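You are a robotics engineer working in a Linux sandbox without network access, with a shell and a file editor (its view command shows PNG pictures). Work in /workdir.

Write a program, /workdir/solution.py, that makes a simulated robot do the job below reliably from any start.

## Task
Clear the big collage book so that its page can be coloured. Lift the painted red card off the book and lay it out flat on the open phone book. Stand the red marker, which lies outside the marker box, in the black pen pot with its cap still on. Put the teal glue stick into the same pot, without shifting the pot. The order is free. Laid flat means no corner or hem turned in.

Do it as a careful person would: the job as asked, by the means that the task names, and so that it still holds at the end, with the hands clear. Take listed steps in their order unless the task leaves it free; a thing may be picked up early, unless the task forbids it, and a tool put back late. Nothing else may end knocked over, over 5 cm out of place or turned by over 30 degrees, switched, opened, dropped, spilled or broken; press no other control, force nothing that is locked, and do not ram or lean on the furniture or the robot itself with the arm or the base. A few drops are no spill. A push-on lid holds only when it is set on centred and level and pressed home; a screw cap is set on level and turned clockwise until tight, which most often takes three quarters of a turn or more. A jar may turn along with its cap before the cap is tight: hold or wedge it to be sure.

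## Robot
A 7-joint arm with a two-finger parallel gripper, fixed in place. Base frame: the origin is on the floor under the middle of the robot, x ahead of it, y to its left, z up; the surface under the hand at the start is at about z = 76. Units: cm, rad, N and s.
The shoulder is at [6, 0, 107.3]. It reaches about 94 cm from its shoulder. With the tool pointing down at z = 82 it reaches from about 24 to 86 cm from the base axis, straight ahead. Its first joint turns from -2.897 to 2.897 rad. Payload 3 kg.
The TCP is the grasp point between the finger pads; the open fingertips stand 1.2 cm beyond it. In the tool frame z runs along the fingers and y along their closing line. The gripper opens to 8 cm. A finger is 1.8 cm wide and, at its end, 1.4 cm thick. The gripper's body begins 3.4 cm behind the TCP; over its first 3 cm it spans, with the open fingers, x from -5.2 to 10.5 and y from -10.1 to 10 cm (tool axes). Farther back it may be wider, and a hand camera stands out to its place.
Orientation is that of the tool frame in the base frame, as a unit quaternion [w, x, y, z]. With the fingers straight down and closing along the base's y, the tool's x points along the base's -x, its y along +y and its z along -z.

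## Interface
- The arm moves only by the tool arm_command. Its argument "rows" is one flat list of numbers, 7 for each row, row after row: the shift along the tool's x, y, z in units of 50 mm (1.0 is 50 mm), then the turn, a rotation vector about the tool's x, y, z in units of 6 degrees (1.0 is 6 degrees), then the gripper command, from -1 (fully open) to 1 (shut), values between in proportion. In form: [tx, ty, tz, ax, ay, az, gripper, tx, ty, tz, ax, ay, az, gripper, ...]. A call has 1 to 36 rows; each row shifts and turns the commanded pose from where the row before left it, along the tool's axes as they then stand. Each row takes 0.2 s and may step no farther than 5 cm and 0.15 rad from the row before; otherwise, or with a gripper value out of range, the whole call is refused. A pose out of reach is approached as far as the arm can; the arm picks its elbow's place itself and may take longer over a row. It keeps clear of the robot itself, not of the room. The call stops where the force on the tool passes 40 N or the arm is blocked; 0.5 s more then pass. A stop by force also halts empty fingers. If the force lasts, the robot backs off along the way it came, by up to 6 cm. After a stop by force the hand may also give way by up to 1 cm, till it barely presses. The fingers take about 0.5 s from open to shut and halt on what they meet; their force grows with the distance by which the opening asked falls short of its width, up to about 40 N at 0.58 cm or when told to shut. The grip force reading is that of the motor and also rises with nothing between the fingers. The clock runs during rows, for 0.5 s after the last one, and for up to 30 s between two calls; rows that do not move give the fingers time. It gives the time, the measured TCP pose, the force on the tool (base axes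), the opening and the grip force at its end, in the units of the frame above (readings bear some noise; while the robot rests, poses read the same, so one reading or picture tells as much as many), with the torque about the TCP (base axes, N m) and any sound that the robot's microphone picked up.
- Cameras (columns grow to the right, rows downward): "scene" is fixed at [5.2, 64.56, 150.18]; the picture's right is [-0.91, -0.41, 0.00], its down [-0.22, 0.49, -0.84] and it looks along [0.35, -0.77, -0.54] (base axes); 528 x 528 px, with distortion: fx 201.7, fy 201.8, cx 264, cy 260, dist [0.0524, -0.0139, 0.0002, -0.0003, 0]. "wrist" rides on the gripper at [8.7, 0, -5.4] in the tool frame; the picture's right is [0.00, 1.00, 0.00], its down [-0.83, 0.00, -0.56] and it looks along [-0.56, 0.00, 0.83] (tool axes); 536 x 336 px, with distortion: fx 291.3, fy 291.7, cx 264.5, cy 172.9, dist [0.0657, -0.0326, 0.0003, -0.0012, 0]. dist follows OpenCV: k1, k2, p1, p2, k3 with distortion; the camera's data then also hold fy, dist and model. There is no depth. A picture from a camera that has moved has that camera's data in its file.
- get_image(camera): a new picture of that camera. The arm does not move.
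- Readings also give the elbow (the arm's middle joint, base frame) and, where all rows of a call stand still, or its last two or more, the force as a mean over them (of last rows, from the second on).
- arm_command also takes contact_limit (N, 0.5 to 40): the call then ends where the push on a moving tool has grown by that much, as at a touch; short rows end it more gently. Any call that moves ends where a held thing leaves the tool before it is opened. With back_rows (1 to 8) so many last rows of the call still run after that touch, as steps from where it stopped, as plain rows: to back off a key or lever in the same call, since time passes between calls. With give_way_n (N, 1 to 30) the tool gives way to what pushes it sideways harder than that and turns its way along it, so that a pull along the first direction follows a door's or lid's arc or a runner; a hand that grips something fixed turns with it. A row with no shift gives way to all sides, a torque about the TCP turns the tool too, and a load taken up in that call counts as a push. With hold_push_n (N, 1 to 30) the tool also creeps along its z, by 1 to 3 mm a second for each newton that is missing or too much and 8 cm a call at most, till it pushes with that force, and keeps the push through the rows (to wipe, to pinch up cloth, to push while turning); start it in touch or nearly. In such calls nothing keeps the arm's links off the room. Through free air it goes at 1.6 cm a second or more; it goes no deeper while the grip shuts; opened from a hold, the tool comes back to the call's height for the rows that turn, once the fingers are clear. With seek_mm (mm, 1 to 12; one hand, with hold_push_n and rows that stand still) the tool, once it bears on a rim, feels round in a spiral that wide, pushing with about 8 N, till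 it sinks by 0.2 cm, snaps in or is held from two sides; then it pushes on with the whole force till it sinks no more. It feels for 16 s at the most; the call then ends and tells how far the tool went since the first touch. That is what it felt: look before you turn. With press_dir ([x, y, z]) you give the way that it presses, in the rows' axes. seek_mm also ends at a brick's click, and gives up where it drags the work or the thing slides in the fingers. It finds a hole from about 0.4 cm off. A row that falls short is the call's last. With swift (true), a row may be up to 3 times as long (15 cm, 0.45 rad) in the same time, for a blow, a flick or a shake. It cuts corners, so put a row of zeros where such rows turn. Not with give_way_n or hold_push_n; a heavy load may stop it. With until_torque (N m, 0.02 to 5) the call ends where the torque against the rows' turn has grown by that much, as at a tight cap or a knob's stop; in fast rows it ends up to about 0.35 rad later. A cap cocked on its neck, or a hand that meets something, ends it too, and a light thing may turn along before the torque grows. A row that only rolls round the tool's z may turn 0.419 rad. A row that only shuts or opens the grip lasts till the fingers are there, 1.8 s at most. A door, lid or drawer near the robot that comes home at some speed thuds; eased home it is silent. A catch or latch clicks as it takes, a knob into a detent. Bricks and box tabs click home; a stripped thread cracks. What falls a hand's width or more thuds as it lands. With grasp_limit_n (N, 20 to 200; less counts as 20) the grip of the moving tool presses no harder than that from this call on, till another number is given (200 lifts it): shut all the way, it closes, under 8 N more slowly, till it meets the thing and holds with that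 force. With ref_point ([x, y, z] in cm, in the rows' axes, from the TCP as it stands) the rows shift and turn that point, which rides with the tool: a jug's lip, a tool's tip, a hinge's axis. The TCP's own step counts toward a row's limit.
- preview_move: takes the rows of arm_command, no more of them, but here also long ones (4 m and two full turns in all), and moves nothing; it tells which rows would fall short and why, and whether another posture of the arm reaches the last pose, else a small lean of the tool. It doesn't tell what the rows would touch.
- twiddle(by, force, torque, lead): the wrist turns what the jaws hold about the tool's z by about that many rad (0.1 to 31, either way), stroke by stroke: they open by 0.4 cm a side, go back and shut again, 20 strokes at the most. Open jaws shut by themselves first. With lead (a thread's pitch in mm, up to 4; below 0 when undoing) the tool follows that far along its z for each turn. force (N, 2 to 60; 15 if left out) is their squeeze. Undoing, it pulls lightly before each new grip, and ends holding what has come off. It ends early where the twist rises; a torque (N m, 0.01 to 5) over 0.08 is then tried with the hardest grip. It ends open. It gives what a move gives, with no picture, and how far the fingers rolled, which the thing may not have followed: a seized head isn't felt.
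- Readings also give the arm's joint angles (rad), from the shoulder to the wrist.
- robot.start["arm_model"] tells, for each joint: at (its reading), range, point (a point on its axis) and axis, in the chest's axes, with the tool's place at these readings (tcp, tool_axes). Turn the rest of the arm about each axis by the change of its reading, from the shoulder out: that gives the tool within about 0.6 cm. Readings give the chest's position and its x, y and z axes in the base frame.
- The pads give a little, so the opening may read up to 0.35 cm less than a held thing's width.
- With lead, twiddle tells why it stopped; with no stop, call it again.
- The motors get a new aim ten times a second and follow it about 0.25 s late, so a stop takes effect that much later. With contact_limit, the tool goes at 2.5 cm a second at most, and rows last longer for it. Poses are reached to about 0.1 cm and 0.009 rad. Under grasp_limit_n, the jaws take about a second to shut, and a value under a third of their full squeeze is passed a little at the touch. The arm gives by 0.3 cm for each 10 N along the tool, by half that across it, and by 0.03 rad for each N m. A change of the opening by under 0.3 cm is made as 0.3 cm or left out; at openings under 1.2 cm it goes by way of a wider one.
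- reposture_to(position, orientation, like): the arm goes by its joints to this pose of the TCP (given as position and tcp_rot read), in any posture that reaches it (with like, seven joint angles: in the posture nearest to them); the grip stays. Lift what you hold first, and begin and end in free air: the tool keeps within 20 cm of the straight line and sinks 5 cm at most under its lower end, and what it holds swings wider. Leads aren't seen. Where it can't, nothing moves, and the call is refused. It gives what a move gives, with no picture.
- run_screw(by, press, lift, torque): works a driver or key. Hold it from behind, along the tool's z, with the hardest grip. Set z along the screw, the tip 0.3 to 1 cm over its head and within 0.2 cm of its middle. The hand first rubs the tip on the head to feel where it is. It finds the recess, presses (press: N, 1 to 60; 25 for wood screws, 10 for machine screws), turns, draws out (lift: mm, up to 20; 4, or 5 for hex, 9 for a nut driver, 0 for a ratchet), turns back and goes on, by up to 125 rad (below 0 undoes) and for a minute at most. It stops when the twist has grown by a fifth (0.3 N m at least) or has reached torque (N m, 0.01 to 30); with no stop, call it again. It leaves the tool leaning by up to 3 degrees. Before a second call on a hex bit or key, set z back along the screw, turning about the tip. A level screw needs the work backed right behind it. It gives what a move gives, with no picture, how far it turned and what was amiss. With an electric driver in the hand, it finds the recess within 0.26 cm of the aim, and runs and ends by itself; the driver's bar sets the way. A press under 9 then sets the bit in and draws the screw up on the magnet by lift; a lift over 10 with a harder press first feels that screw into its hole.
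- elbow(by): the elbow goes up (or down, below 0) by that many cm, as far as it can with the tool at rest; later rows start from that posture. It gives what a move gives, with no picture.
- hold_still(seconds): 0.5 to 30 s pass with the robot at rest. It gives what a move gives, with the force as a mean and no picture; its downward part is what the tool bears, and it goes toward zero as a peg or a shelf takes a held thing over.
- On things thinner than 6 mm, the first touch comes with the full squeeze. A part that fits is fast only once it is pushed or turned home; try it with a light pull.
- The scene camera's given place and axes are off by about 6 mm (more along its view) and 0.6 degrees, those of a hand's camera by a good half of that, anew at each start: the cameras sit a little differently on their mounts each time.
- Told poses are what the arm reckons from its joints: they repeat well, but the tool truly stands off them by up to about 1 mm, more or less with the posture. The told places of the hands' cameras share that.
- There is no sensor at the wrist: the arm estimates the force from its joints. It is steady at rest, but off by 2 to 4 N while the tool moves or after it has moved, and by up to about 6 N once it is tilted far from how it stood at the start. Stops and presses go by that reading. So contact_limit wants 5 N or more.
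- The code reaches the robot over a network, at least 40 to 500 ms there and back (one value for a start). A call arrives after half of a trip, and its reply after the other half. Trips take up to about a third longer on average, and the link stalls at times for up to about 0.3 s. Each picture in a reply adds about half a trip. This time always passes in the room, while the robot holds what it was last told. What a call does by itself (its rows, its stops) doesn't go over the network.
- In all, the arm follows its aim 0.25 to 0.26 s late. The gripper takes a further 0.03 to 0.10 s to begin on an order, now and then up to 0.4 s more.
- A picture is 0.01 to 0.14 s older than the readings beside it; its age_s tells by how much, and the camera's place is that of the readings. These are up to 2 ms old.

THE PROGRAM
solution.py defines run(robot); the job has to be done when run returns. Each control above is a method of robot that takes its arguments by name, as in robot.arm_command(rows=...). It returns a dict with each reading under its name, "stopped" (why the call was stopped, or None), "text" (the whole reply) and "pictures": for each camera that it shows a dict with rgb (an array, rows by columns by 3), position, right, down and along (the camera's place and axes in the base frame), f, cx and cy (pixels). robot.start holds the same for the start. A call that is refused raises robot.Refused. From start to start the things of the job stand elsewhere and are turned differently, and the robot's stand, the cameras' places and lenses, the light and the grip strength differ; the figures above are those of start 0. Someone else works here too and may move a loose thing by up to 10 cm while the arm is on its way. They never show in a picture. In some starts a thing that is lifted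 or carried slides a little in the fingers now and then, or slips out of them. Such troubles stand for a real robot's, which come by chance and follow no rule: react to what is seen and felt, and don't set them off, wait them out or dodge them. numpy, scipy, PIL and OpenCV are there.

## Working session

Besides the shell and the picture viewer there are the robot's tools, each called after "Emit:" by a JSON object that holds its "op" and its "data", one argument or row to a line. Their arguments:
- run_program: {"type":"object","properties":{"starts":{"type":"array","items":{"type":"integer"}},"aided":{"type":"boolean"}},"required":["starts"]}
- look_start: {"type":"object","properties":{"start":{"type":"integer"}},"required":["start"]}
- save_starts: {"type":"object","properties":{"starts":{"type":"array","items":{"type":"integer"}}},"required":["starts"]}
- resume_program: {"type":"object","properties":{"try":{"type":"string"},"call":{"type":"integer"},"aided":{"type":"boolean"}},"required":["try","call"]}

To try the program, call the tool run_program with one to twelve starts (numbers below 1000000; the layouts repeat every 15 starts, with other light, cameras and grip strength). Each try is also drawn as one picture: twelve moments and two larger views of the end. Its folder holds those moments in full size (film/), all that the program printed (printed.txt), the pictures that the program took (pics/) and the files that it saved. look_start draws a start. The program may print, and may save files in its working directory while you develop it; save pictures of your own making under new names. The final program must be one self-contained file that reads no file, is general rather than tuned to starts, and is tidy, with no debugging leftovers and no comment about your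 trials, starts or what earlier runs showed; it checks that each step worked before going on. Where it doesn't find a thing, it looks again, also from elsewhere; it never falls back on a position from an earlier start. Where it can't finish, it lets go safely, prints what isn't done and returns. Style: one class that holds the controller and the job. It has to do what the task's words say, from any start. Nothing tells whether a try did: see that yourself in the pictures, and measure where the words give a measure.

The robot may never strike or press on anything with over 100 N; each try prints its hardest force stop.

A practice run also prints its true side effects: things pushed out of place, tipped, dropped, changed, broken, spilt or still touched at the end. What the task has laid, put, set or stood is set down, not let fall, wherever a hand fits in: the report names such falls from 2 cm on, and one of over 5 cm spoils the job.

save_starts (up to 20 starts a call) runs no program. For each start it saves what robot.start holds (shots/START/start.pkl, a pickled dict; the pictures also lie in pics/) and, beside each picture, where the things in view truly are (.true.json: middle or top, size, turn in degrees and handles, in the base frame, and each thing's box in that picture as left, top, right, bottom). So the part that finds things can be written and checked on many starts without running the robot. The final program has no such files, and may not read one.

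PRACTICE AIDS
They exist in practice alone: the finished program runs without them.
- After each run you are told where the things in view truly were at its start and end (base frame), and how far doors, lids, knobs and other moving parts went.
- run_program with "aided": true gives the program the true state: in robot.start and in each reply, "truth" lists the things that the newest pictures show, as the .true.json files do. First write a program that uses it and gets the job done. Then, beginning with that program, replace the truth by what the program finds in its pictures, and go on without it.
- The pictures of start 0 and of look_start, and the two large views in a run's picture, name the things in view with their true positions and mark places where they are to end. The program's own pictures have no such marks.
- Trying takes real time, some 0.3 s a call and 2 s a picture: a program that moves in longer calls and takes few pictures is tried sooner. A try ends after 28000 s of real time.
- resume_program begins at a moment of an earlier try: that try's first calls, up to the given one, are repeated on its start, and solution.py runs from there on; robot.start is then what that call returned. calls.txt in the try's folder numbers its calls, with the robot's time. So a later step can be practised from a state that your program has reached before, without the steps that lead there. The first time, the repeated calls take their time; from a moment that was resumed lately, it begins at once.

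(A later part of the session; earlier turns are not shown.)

View /workdir/runs/020_start16/film.png

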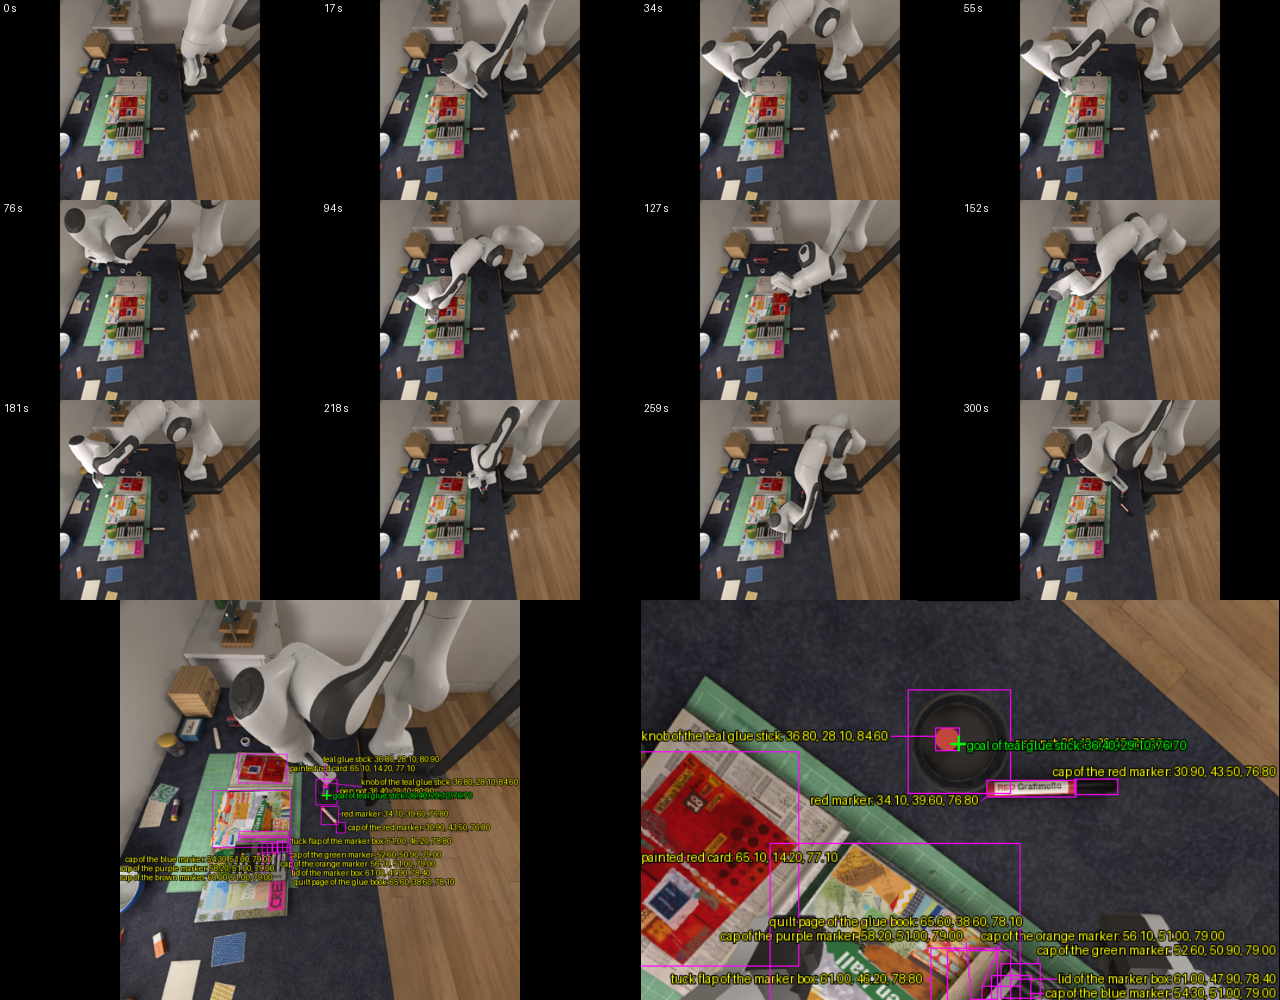

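```bash
cd /workdir; for s in 20 25; do echo == $s; cat runs/020_start$s/log.txt | cut -c1-170 | grep -v "attempt"; done; cat dev/pm.py; python3 dev/pm.py 3 0.8 runs/020_start16/p{30,31,32,33,37,38,39,40,41}.pkl
```

```text
== 20
4s p0 survey (68, 25) {'card': 0.87, 'collage book': 0.92, 'phone book': 0.69, 'glue stick': 0.81, 'marker': 0.66, 'pot': 0.59}
9s p1 survey (42, 30) {'card': 0.87, 'collage book': 0.92, 'phone book': 0.73, 'glue stick': 0.81, 'marker': 0.66, 'pot': 0.61}
14s c7 p2 spot pot (0.78 [36.82 39.3  76.4 ] 0.00)
20s c11 p3 spot pot (0.73 [36.97 39.5  76.4 ] 0.00)
20s c11 p3 calibrate () -> None [0.07 0.12]
25s c15 p4 spot marker (0.63 [73.63 31.39 76.9 ] 54.50)
26s c17 p5 spot marker (0.63 [73.6  31.38 76.9 ] 54.50)
27s c19 p6 spot marker (0.63 [73.6  31.35 76.9 ] 54.50)
30s p7 survey (68, 25) {'card': 0.87, 'collage book': 0.92, 'phone book': 0.73, 'glue stick': 0.81, 'marker': 0.66, 'pot': 0.55}
35s c23 p8 spot marker (0.64 [73.57 31.31 76.9 ] 55.00)
36s c25 p9 spot marker (0.65 [73.61 31.32 76.9 ] 54.50)
37s c27 p10 spot marker (0.62 [73.63 31.39 76.9 ] 54.50)
40s p11 survey (42, 30) {'card': 0.87, 'collage book': 0.92, 'phone book': 0.73, 'glue stick': 0.81, 'pot': 0.61, 'marker': 0.61}
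45s c31 p12 spot marker (0.64 [73.66 31.4  76.9 ] 54.00)
46s c33 p13 spot marker (0.63 [73.62 31.39 76.9 ] 54.50)
48s c35 p14 spot marker (0.63 [73.63 31.36 76.9 ] 54.50)
51s p15 survey (45, 58) {'card': 0.87, 'collage book': 0.92, 'phone book': 0.73, 'glue stick': 0.81, 'pot': 0.61, 'marker': 0.84}
56s c39 p16 spot marker (0.94 [42.29 54.76 76.9 ] 179.50)
58s c41 p17 spot collage book (0.90 [51.43 38.69 78.15] 0.50)
62s c45 p18 spot phone book (0.94 [65.05 15.45 77.  ] 89.00)
66s c48 p19 spot card (0.85 [64.95 38.31 78.2 ] 90.50)
72s c53 p20 refine (card pic [64.95 38.31 78.2 ] 90.50) -> (0.84 [64.44 38.04 78.2 ] 95.00) 
   stop 55 arm_command [73.67, 39.46, 79.3] [0.1, 1.0, 0.3] stopped in row 11: the force on the tool changed by as much as was ask
76s c55 p20 follow  -> False ([73.67 39.46 79.3 ] 7.99)
93s c62 p20 push_card (180.50 10.01 5.01) -> None 
      TRUE painted red card [55.0, 33.3, 78.2]   [[47.8, 43.2, 77.9], [48.0, 23.3, 77.8], [62.2, 23.4, 77.9], [62.0, 43.4, 78.1]] in tool 
94s c64 p21 spot card (0.60 [55.   33.78 78.2 ] 90.00)
95s c66 p22 spot card (0.86 [54.94 33.5  78.2 ] 90.00)
97s c68 p23 spot pot (0.80 [36.8  39.54 76.4 ] 0.00)
97s c68 p23 plan_scoop () -> (-4.00 0 True 0.00 14.20) 
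104s c73 p24 refine (card pic [54.94 33.5  78.2 ] 90.00) -> (0.84 [55.11 33.37 78.2 ] 90.50) 
120s c79 p24 lift_card () -> (-4.00 0 True 0.00 14.20) ([49.66 29.47 95.  ] 0.15)
136s c84 p24 lay_card (-4.00 0 True 0.00 14.20) -> None 
      TRUE painted red card [64.9, 14.2, 77.1]   [[74.4, 22.0, 77.0], [54.5, 20.6, 77.0], [55.5, 6.5, 77.0], [75.4, 7.9, 77.0]] in tool 
143s c89 p25 spot card (0.87 [65.04 14.14 77.05] 3.50)
143s c89 p25 card_is_laid () -> True 
146s c91 p26 spot pot (0.81 [36.85 39.49 76.4 ] 0.00)
149s c93 p27 spot glue stick (0.83 [83.74 23.94 77.15] 62.50)
149s c93 p27 plan_grasp (glue stick) -> ((-2.30 1 42 False) [ 0.3   1.08 -0.1   1.26  1.24  0.64  1.33]) 
156s c98 p28 refine (glue stick pic [83.74 23.94 77.15] 62.50) -> (0.85 [83.46 24.   77.15] 62.50) 
   stop 101 arm_command [82.56, 21.93, 77.79] [0.8, -2.5, 2.5] stopped in row 9: the force on the tool changed by as much as was aske
162s c101 p28 follow  -> False ([82.56 21.93 77.79] 4.22)
168s c105 p28 pick_stick (glue stick) -> ([ 4.45 -0.    4.88] [ 0.74 -0.    0.67]) ([ 82.4   21.98 105.96] 1.85)
      TRUE teal glue stick [32.9, 48.5, 98.6] 13.0 109  in tool [1.2  0.07 1.89]
172s c108 p29 spot pot (0.68 [36.8  39.54 76.4 ] 0.00)
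172s c108 p29 plan_release (glue stick [ 4.45 -0.    4.88] [ 0.74 -0.    0.67]) -> ([36.68 39.75 85.98] M [ 0.78  0.25  0.04  2.39  1.14  0.64 -2.27]) 
      TRUE teal glue stick [36.6, 39.9, 95.5] 107.0 168  in tool [ 1.14 -0.02  1.9 ]
      TRUE teal glue stick [36.6, 39.9, 88.7] 107.0 168  in tool [ 1.2  -0.01  1.93]
      TRUE teal glue stick [36.7, 39.9, 83.7] 107.0 168  in tool [ 1.21 -0.09  1.92]
      TRUE teal glue stick [37.2, 38.9, 80.9] 107.0 180  in tool 
199s c125 p33 spot pot (0.79 [36.9  39.54 76.4 ] 0.00)
199s c125 p33 glue_is_in () -> True 
200s c127 p34 spot pot (0.67 [36.85 39.49 76.4 ] 0.00)
202s c129 p35 spot marker (0.93 [42.27 54.84 76.9 ] 179.50)
202s c129 p35 plan_grasp (marker) -> ((-3.80 1 11 False) [0.85 0.87 0.07 1.53 0.13 0.87 0.82]) 
209s c134 p36 refine (marker pic [42.27 54.84 76.9 ] 179.50) -> (0.86 [42.44 54.76 76.9 ] 178.50) 
   stop 137 arm_command [46.14, 54.61, 77.31] [0.6, 0.4, 1.3] stopped in row 14: the force on the tool changed by as much as was ask
216s c137 p36 follow  -> False ([46.14 54.61 77.31] 3.66)
221s c141 p36 pick_stick (marker) -> ([10.26  0.    2.91] [ 0.98 -0.    0.19]) ([ 46.21  54.55 105.96] 1.44)
      TRUE red marker [31.3, 46.8, 100.4] -67.0 100  in tool [4.04 0.08 1.26]
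223s c143 p37 spot pot (0.62 [36.75 39.69 76.4 ] 0.00)
223s c143 p37 plan_release (marker [10.26  0.    2.91] [ 0.98 -0.    0.19]) -> ([36.16 40.71 87.55] M [ 0.62  0.39 -0.02  2.33  1.5   1.24 -2.7 ]) 
      TRUE red marker [36.2, 40.7, 95.0] 97.0 6  in tool [ 4.08 -0.03  1.29]
   stop 148 arm_command [36.14, 40.83, 95.87] [2.7, 0.7, 4.3] stopped in row 2: the force on the tool changed by as much as was aske
232s c148 p38 follow  -> False ([36.14 40.83 95.87] 1.44)
      TRUE red marker [36.2, 40.7, 91.6] 97.0 6  in tool [4.08 0.01 1.27]
   stop 150 arm_command [36.15, 40.82, 95.87] [3.0, 0.6, 4.5] stopped in row 2: the force on the tool changed by as much as was aske
234s c150 p39 follow  -> False ([36.15 40.82 95.87] 1.44)
   SOUND 152 None
      TRUE red marker [30.7, 44.0, 76.8] -177.0 90  in tool 
248s c160 p41 spot pot (0.78 [36.85 39.44 76.4 ] 0.00)
248s c160 p41 marker_is_in () -> True 
== 25
6s p0 survey (68, 25) {'card': 0.86, 'collage book': 0.92, 'phone book': 0.69, 'glue stick': 0.79, 'marker': 0.66, 'pot': 0.42}
11s p1 survey (42, 30) {'card': 0.86, 'collage book': 0.92, 'phone book': 0.73, 'glue stick': 0.79, 'marker': 0.66, 'pot': 0.54}
16s c8 p2 spot pot (0.84 [35.32 18.65 76.4 ] 0.00)
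18s c10 p3 spot pot (0.86 [35.32 18.65 76.4 ] 0.00)
18s c10 p3 calibrate () -> None [0. 0.]
21s c12 p4 spot marker (0.68 [70.55 29.87 76.9 ] 146.50)
23s c14 p5 spot marker (0.68 [70.56 29.9  76.9 ] 146.50)
25s c16 p6 spot marker (0.68 [70.6  29.91 76.9 ] 146.50)
28s p7 survey (68, 25) {'card': 0.87, 'collage book': 0.92, 'phone book': 0.73, 'glue stick': 0.79, 'marker': 0.66, 'pot': 0.43}
34s c20 p8 spot marker (0.68 [70.61 29.92 76.9 ] 146.50)
36s c22 p9 spot marker (0.68 [70.58 29.91 76.9 ] 146.50)
38s c24 p10 spot marker (0.68 [70.59 29.88 76.9 ] 146.50)
41s p11 survey (42, 30) {'card': 0.87, 'collage book': 0.92, 'phone book': 0.73, 'glue stick': 0.79, 'pot': 0.53, 'marker': 0.65}
48s c28 p12 spot marker (0.67 [70.55 29.92 76.9 ] 146.00)
49s c30 p13 spot marker (0.66 [72.4  30.68 76.9 ] 41.00)
51s c32 p14 spot marker (0.68 [70.54 29.95 76.9 ] 146.50)
55s p15 survey (45, 58) {'card': 0.87, 'collage book': 0.92, 'phone book': 0.73, 'glue stick': 0.79, 'pot': 0.63, 'marker': 0.86}
61s c36 p16 spot marker (0.93 [42.1  55.31 76.9 ] 180.00)
64s c38 p17 spot collage book (0.90 [51.58 39.28 78.15] 1.00)
70s c42 p18 spot phone book (0.93 [64.79 15.68 77.  ] 89.50)
75s c45 p19 spot card (0.87 [65.14 38.84 78.2 ] 91.50)
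80s c49 p19 follow  -> False ([ 72.9   39.73 105.97] 8.01)
80s c49 p19 travel ([73.91 40.18 87.15] M [ 0.52  1.2   0.04  0.87 -0.04  1.07  0.52]) -> False ([ 72.9   39.73 105.97] 8.01)
80s c49 push_card (181.00 10.05 5.03) RAISED RuntimeError("the card's edge is out of reach")
85s c53 p19 follow  -> False ([ 72.92  39.69 105.97] 8.01)
85s c53 p19 travel ([73.91 40.18 87.15] M [ 0.54  1.2  -0.02  0.87  0.02  1.07  0.5 ]) -> False ([ 72.92  39.69 105.97] 8.01)
85s c53 push_card (181.00 10.05 5.03) RAISED RuntimeError("the card's edge is out of reach")
89s c57 p19 follow  -> False ([ 72.98  39.68 105.93] 8.01)
89s c57 p19 travel ([73.91 40.18 87.15] M [ 0.54  1.2  -0.02  0.87  0.02  1.07  0.5 ]) -> False ([ 72.98  39.68 105.93] 8.01)
89s c57 push_card (181.00 10.05 5.03) RAISED RuntimeError("the card's edge is out of reach")
94s c61 p19 follow  -> False ([ 73.04  39.77 105.86] 8.01)
94s c61 p19 travel ([73.91 40.18 87.15] M [ 0.54  1.2  -0.02  0.87  0.02  1.07  0.5 ]) -> False ([ 73.04  39.77 105.86] 8.01)
94s c61 push_card (181.00 10.05 5.03) RAISED RuntimeError("the card's edge is out of reach")
100s c65 p20 spot pot (0.85 [35.32 18.65 76.4 ] 0.00)
104s c67 p21 spot glue stick (0.81 [83.93 24.51 77.15] 63.50)
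104s c67 p21 plan_grasp (glue stick) -> ((-2.30 1 42 False) [ 0.3   1.1  -0.1   1.23  1.22  0.65  1.34]) 
113s c72 p22 refine (glue stick pic [83.93 24.51 77.15] 63.50) -> (0.84 [83.85 23.51 77.15] 63.50) 
   stop 75 arm_command [82.87, 21.45, 77.81] [0.1, 1.5, -0.4] stopped in row 10: the force on the tool changed by as much as was ask
121s c75 p22 follow  -> False ([82.87 21.45 77.81] 4.21)
128s c79 p22 pick_stick (glue stick) -> ([ 4.48 -0.    4.91] [ 0.74 -0.    0.67]) ([ 82.87  21.49 105.93] 1.87)
      TRUE teal glue stick [34.3, 28.2, 98.5] 4.0 109  in tool [ 1.47 -0.07  2.2 ]
132s c82 p23 spot pot (0.75 [35.32 18.7  76.4 ] 0.00)
132s c82 p23 plan_release (glue stick [ 4.48 -0.    4.91] [ 0.74 -0.    0.67]) -> ([35.2  18.92 86.02] M [ 0.41 -0.03 -0.02  2.77  0.96  0.76 -2.54]) 
      TRUE teal glue stick [35.2, 19.0, 95.3] 112.0 168  in tool [ 1.45 -0.01  2.11]
      TRUE teal glue stick [35.2, 19.0, 88.5] 112.0 168  in tool [ 1.39 -0.01  2.14]
      TRUE teal glue stick [35.3, 19.0, 83.5] 112.0 168  in tool [ 1.44 -0.04  2.1 ]
      TRUE teal glue stick [35.8, 18.2, 80.9] 112.0 180  in tool 
167s c99 p27 spot pot (0.87 [35.42 18.75 76.4 ] 0.00)
167s c99 p27 glue_is_in () -> True 
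169s c101 p28 spot pot (0.86 [35.42 18.75 76.4 ] 0.00)
176s c105 p29 spot marker (0.94 [42.07 55.29 76.9 ] 179.50)
176s c105 p29 plan_grasp (marker) -> ((-3.80 1 11 False) [0.91 0.88 0.   1.51 0.2  0.88 0.79]) 
184s c110 p30 refine (marker pic [42.07 55.29 76.9 ] 179.50) -> (0.86 [42.75 55.31 76.9 ] 179.00) 
   stop 113 arm_command [46.63, 55.19, 77.69] [0.5, -0.4, 1.9] stopped in row 10: the force on the tool changed by as much as was ask
192s c113 p30 follow  -> False ([46.63 55.19 77.69] 3.69)
198s c117 p30 pick_stick (marker) -> ([10.41  0.    2.94] [ 0.98 -0.    0.19]) ([ 46.43  55.15 105.99] 1.48)
      TRUE red marker [32.0, 27.2, 100.1] -90.0 102  in tool [4.34 0.03 1.67]
201s c119 p31 spot pot (0.69 [35.42 18.85 76.4 ] 0.00)
201s c119 p31 plan_release (marker [10.41  0.    2.94] [ 0.98 -0.    0.19]) -> ([34.19 20.09 87.68] M [ 0.18  0.24  0.01  2.51  0.88  1.39 -2.81]) 
      TRUE red marker [34.3, 19.9, 94.8] 114.0 12  in tool [4.38 0.05 1.69]
   stop 124 arm_command [34.16, 20.12, 96.23] [-1.7, -1.5, 1.7] stopped in row 2: the force on the tool changed by as much as was aske
212s c124 p32 follow  -> False ([34.16 20.12 96.23] 1.48)
      TRUE red marker [34.4, 19.9, 91.5] 113.0 13  in tool [ 4.45 -0.01  1.63]
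   stop 126 arm_command [34.16, 20.13, 96.21] [-2.3, 0.0, 1.3] stopped in row 2: the force on the tool changed by as much as was aske
214s c126 p33 follow  -> False ([34.16 20.13 96.21] 1.48)
   SOUND 128 None
      TRUE red marker [29.0, 21.0, 76.8] 6.0 90  in tool 
232s c136 p35 spot pot (0.79 [35.42 18.8  76.4 ] 0.00)
232s c136 p35 marker_is_in () -> True 
import sys,pickle,cv2,numpy as np
cols=int(sys.argv[1]); sc=float(sys.argv[2]); ims=[]
for f in sys.argv[3:]:
    a=pickle.load(open(f,'rb'))[0]['rgb'][:,:,::-1]; a=cv2.resize(a,None,fx=sc,fy=sc,interpolation=cv2.INTER_AREA)
    cv2.putText(a,'/'.join(f.split('/')[-2:])[4:-4],(4,14),0,0.45,(0,255,255),1); ims.append(a)
while len(ims)%cols: ims.append(ims[0]*0)
cv2.imwrite('/workdir/dev/m.png',np.vstack([np.hstack(ims[i:i+cols]) for i in range(0,len(ims),cols)]))
```

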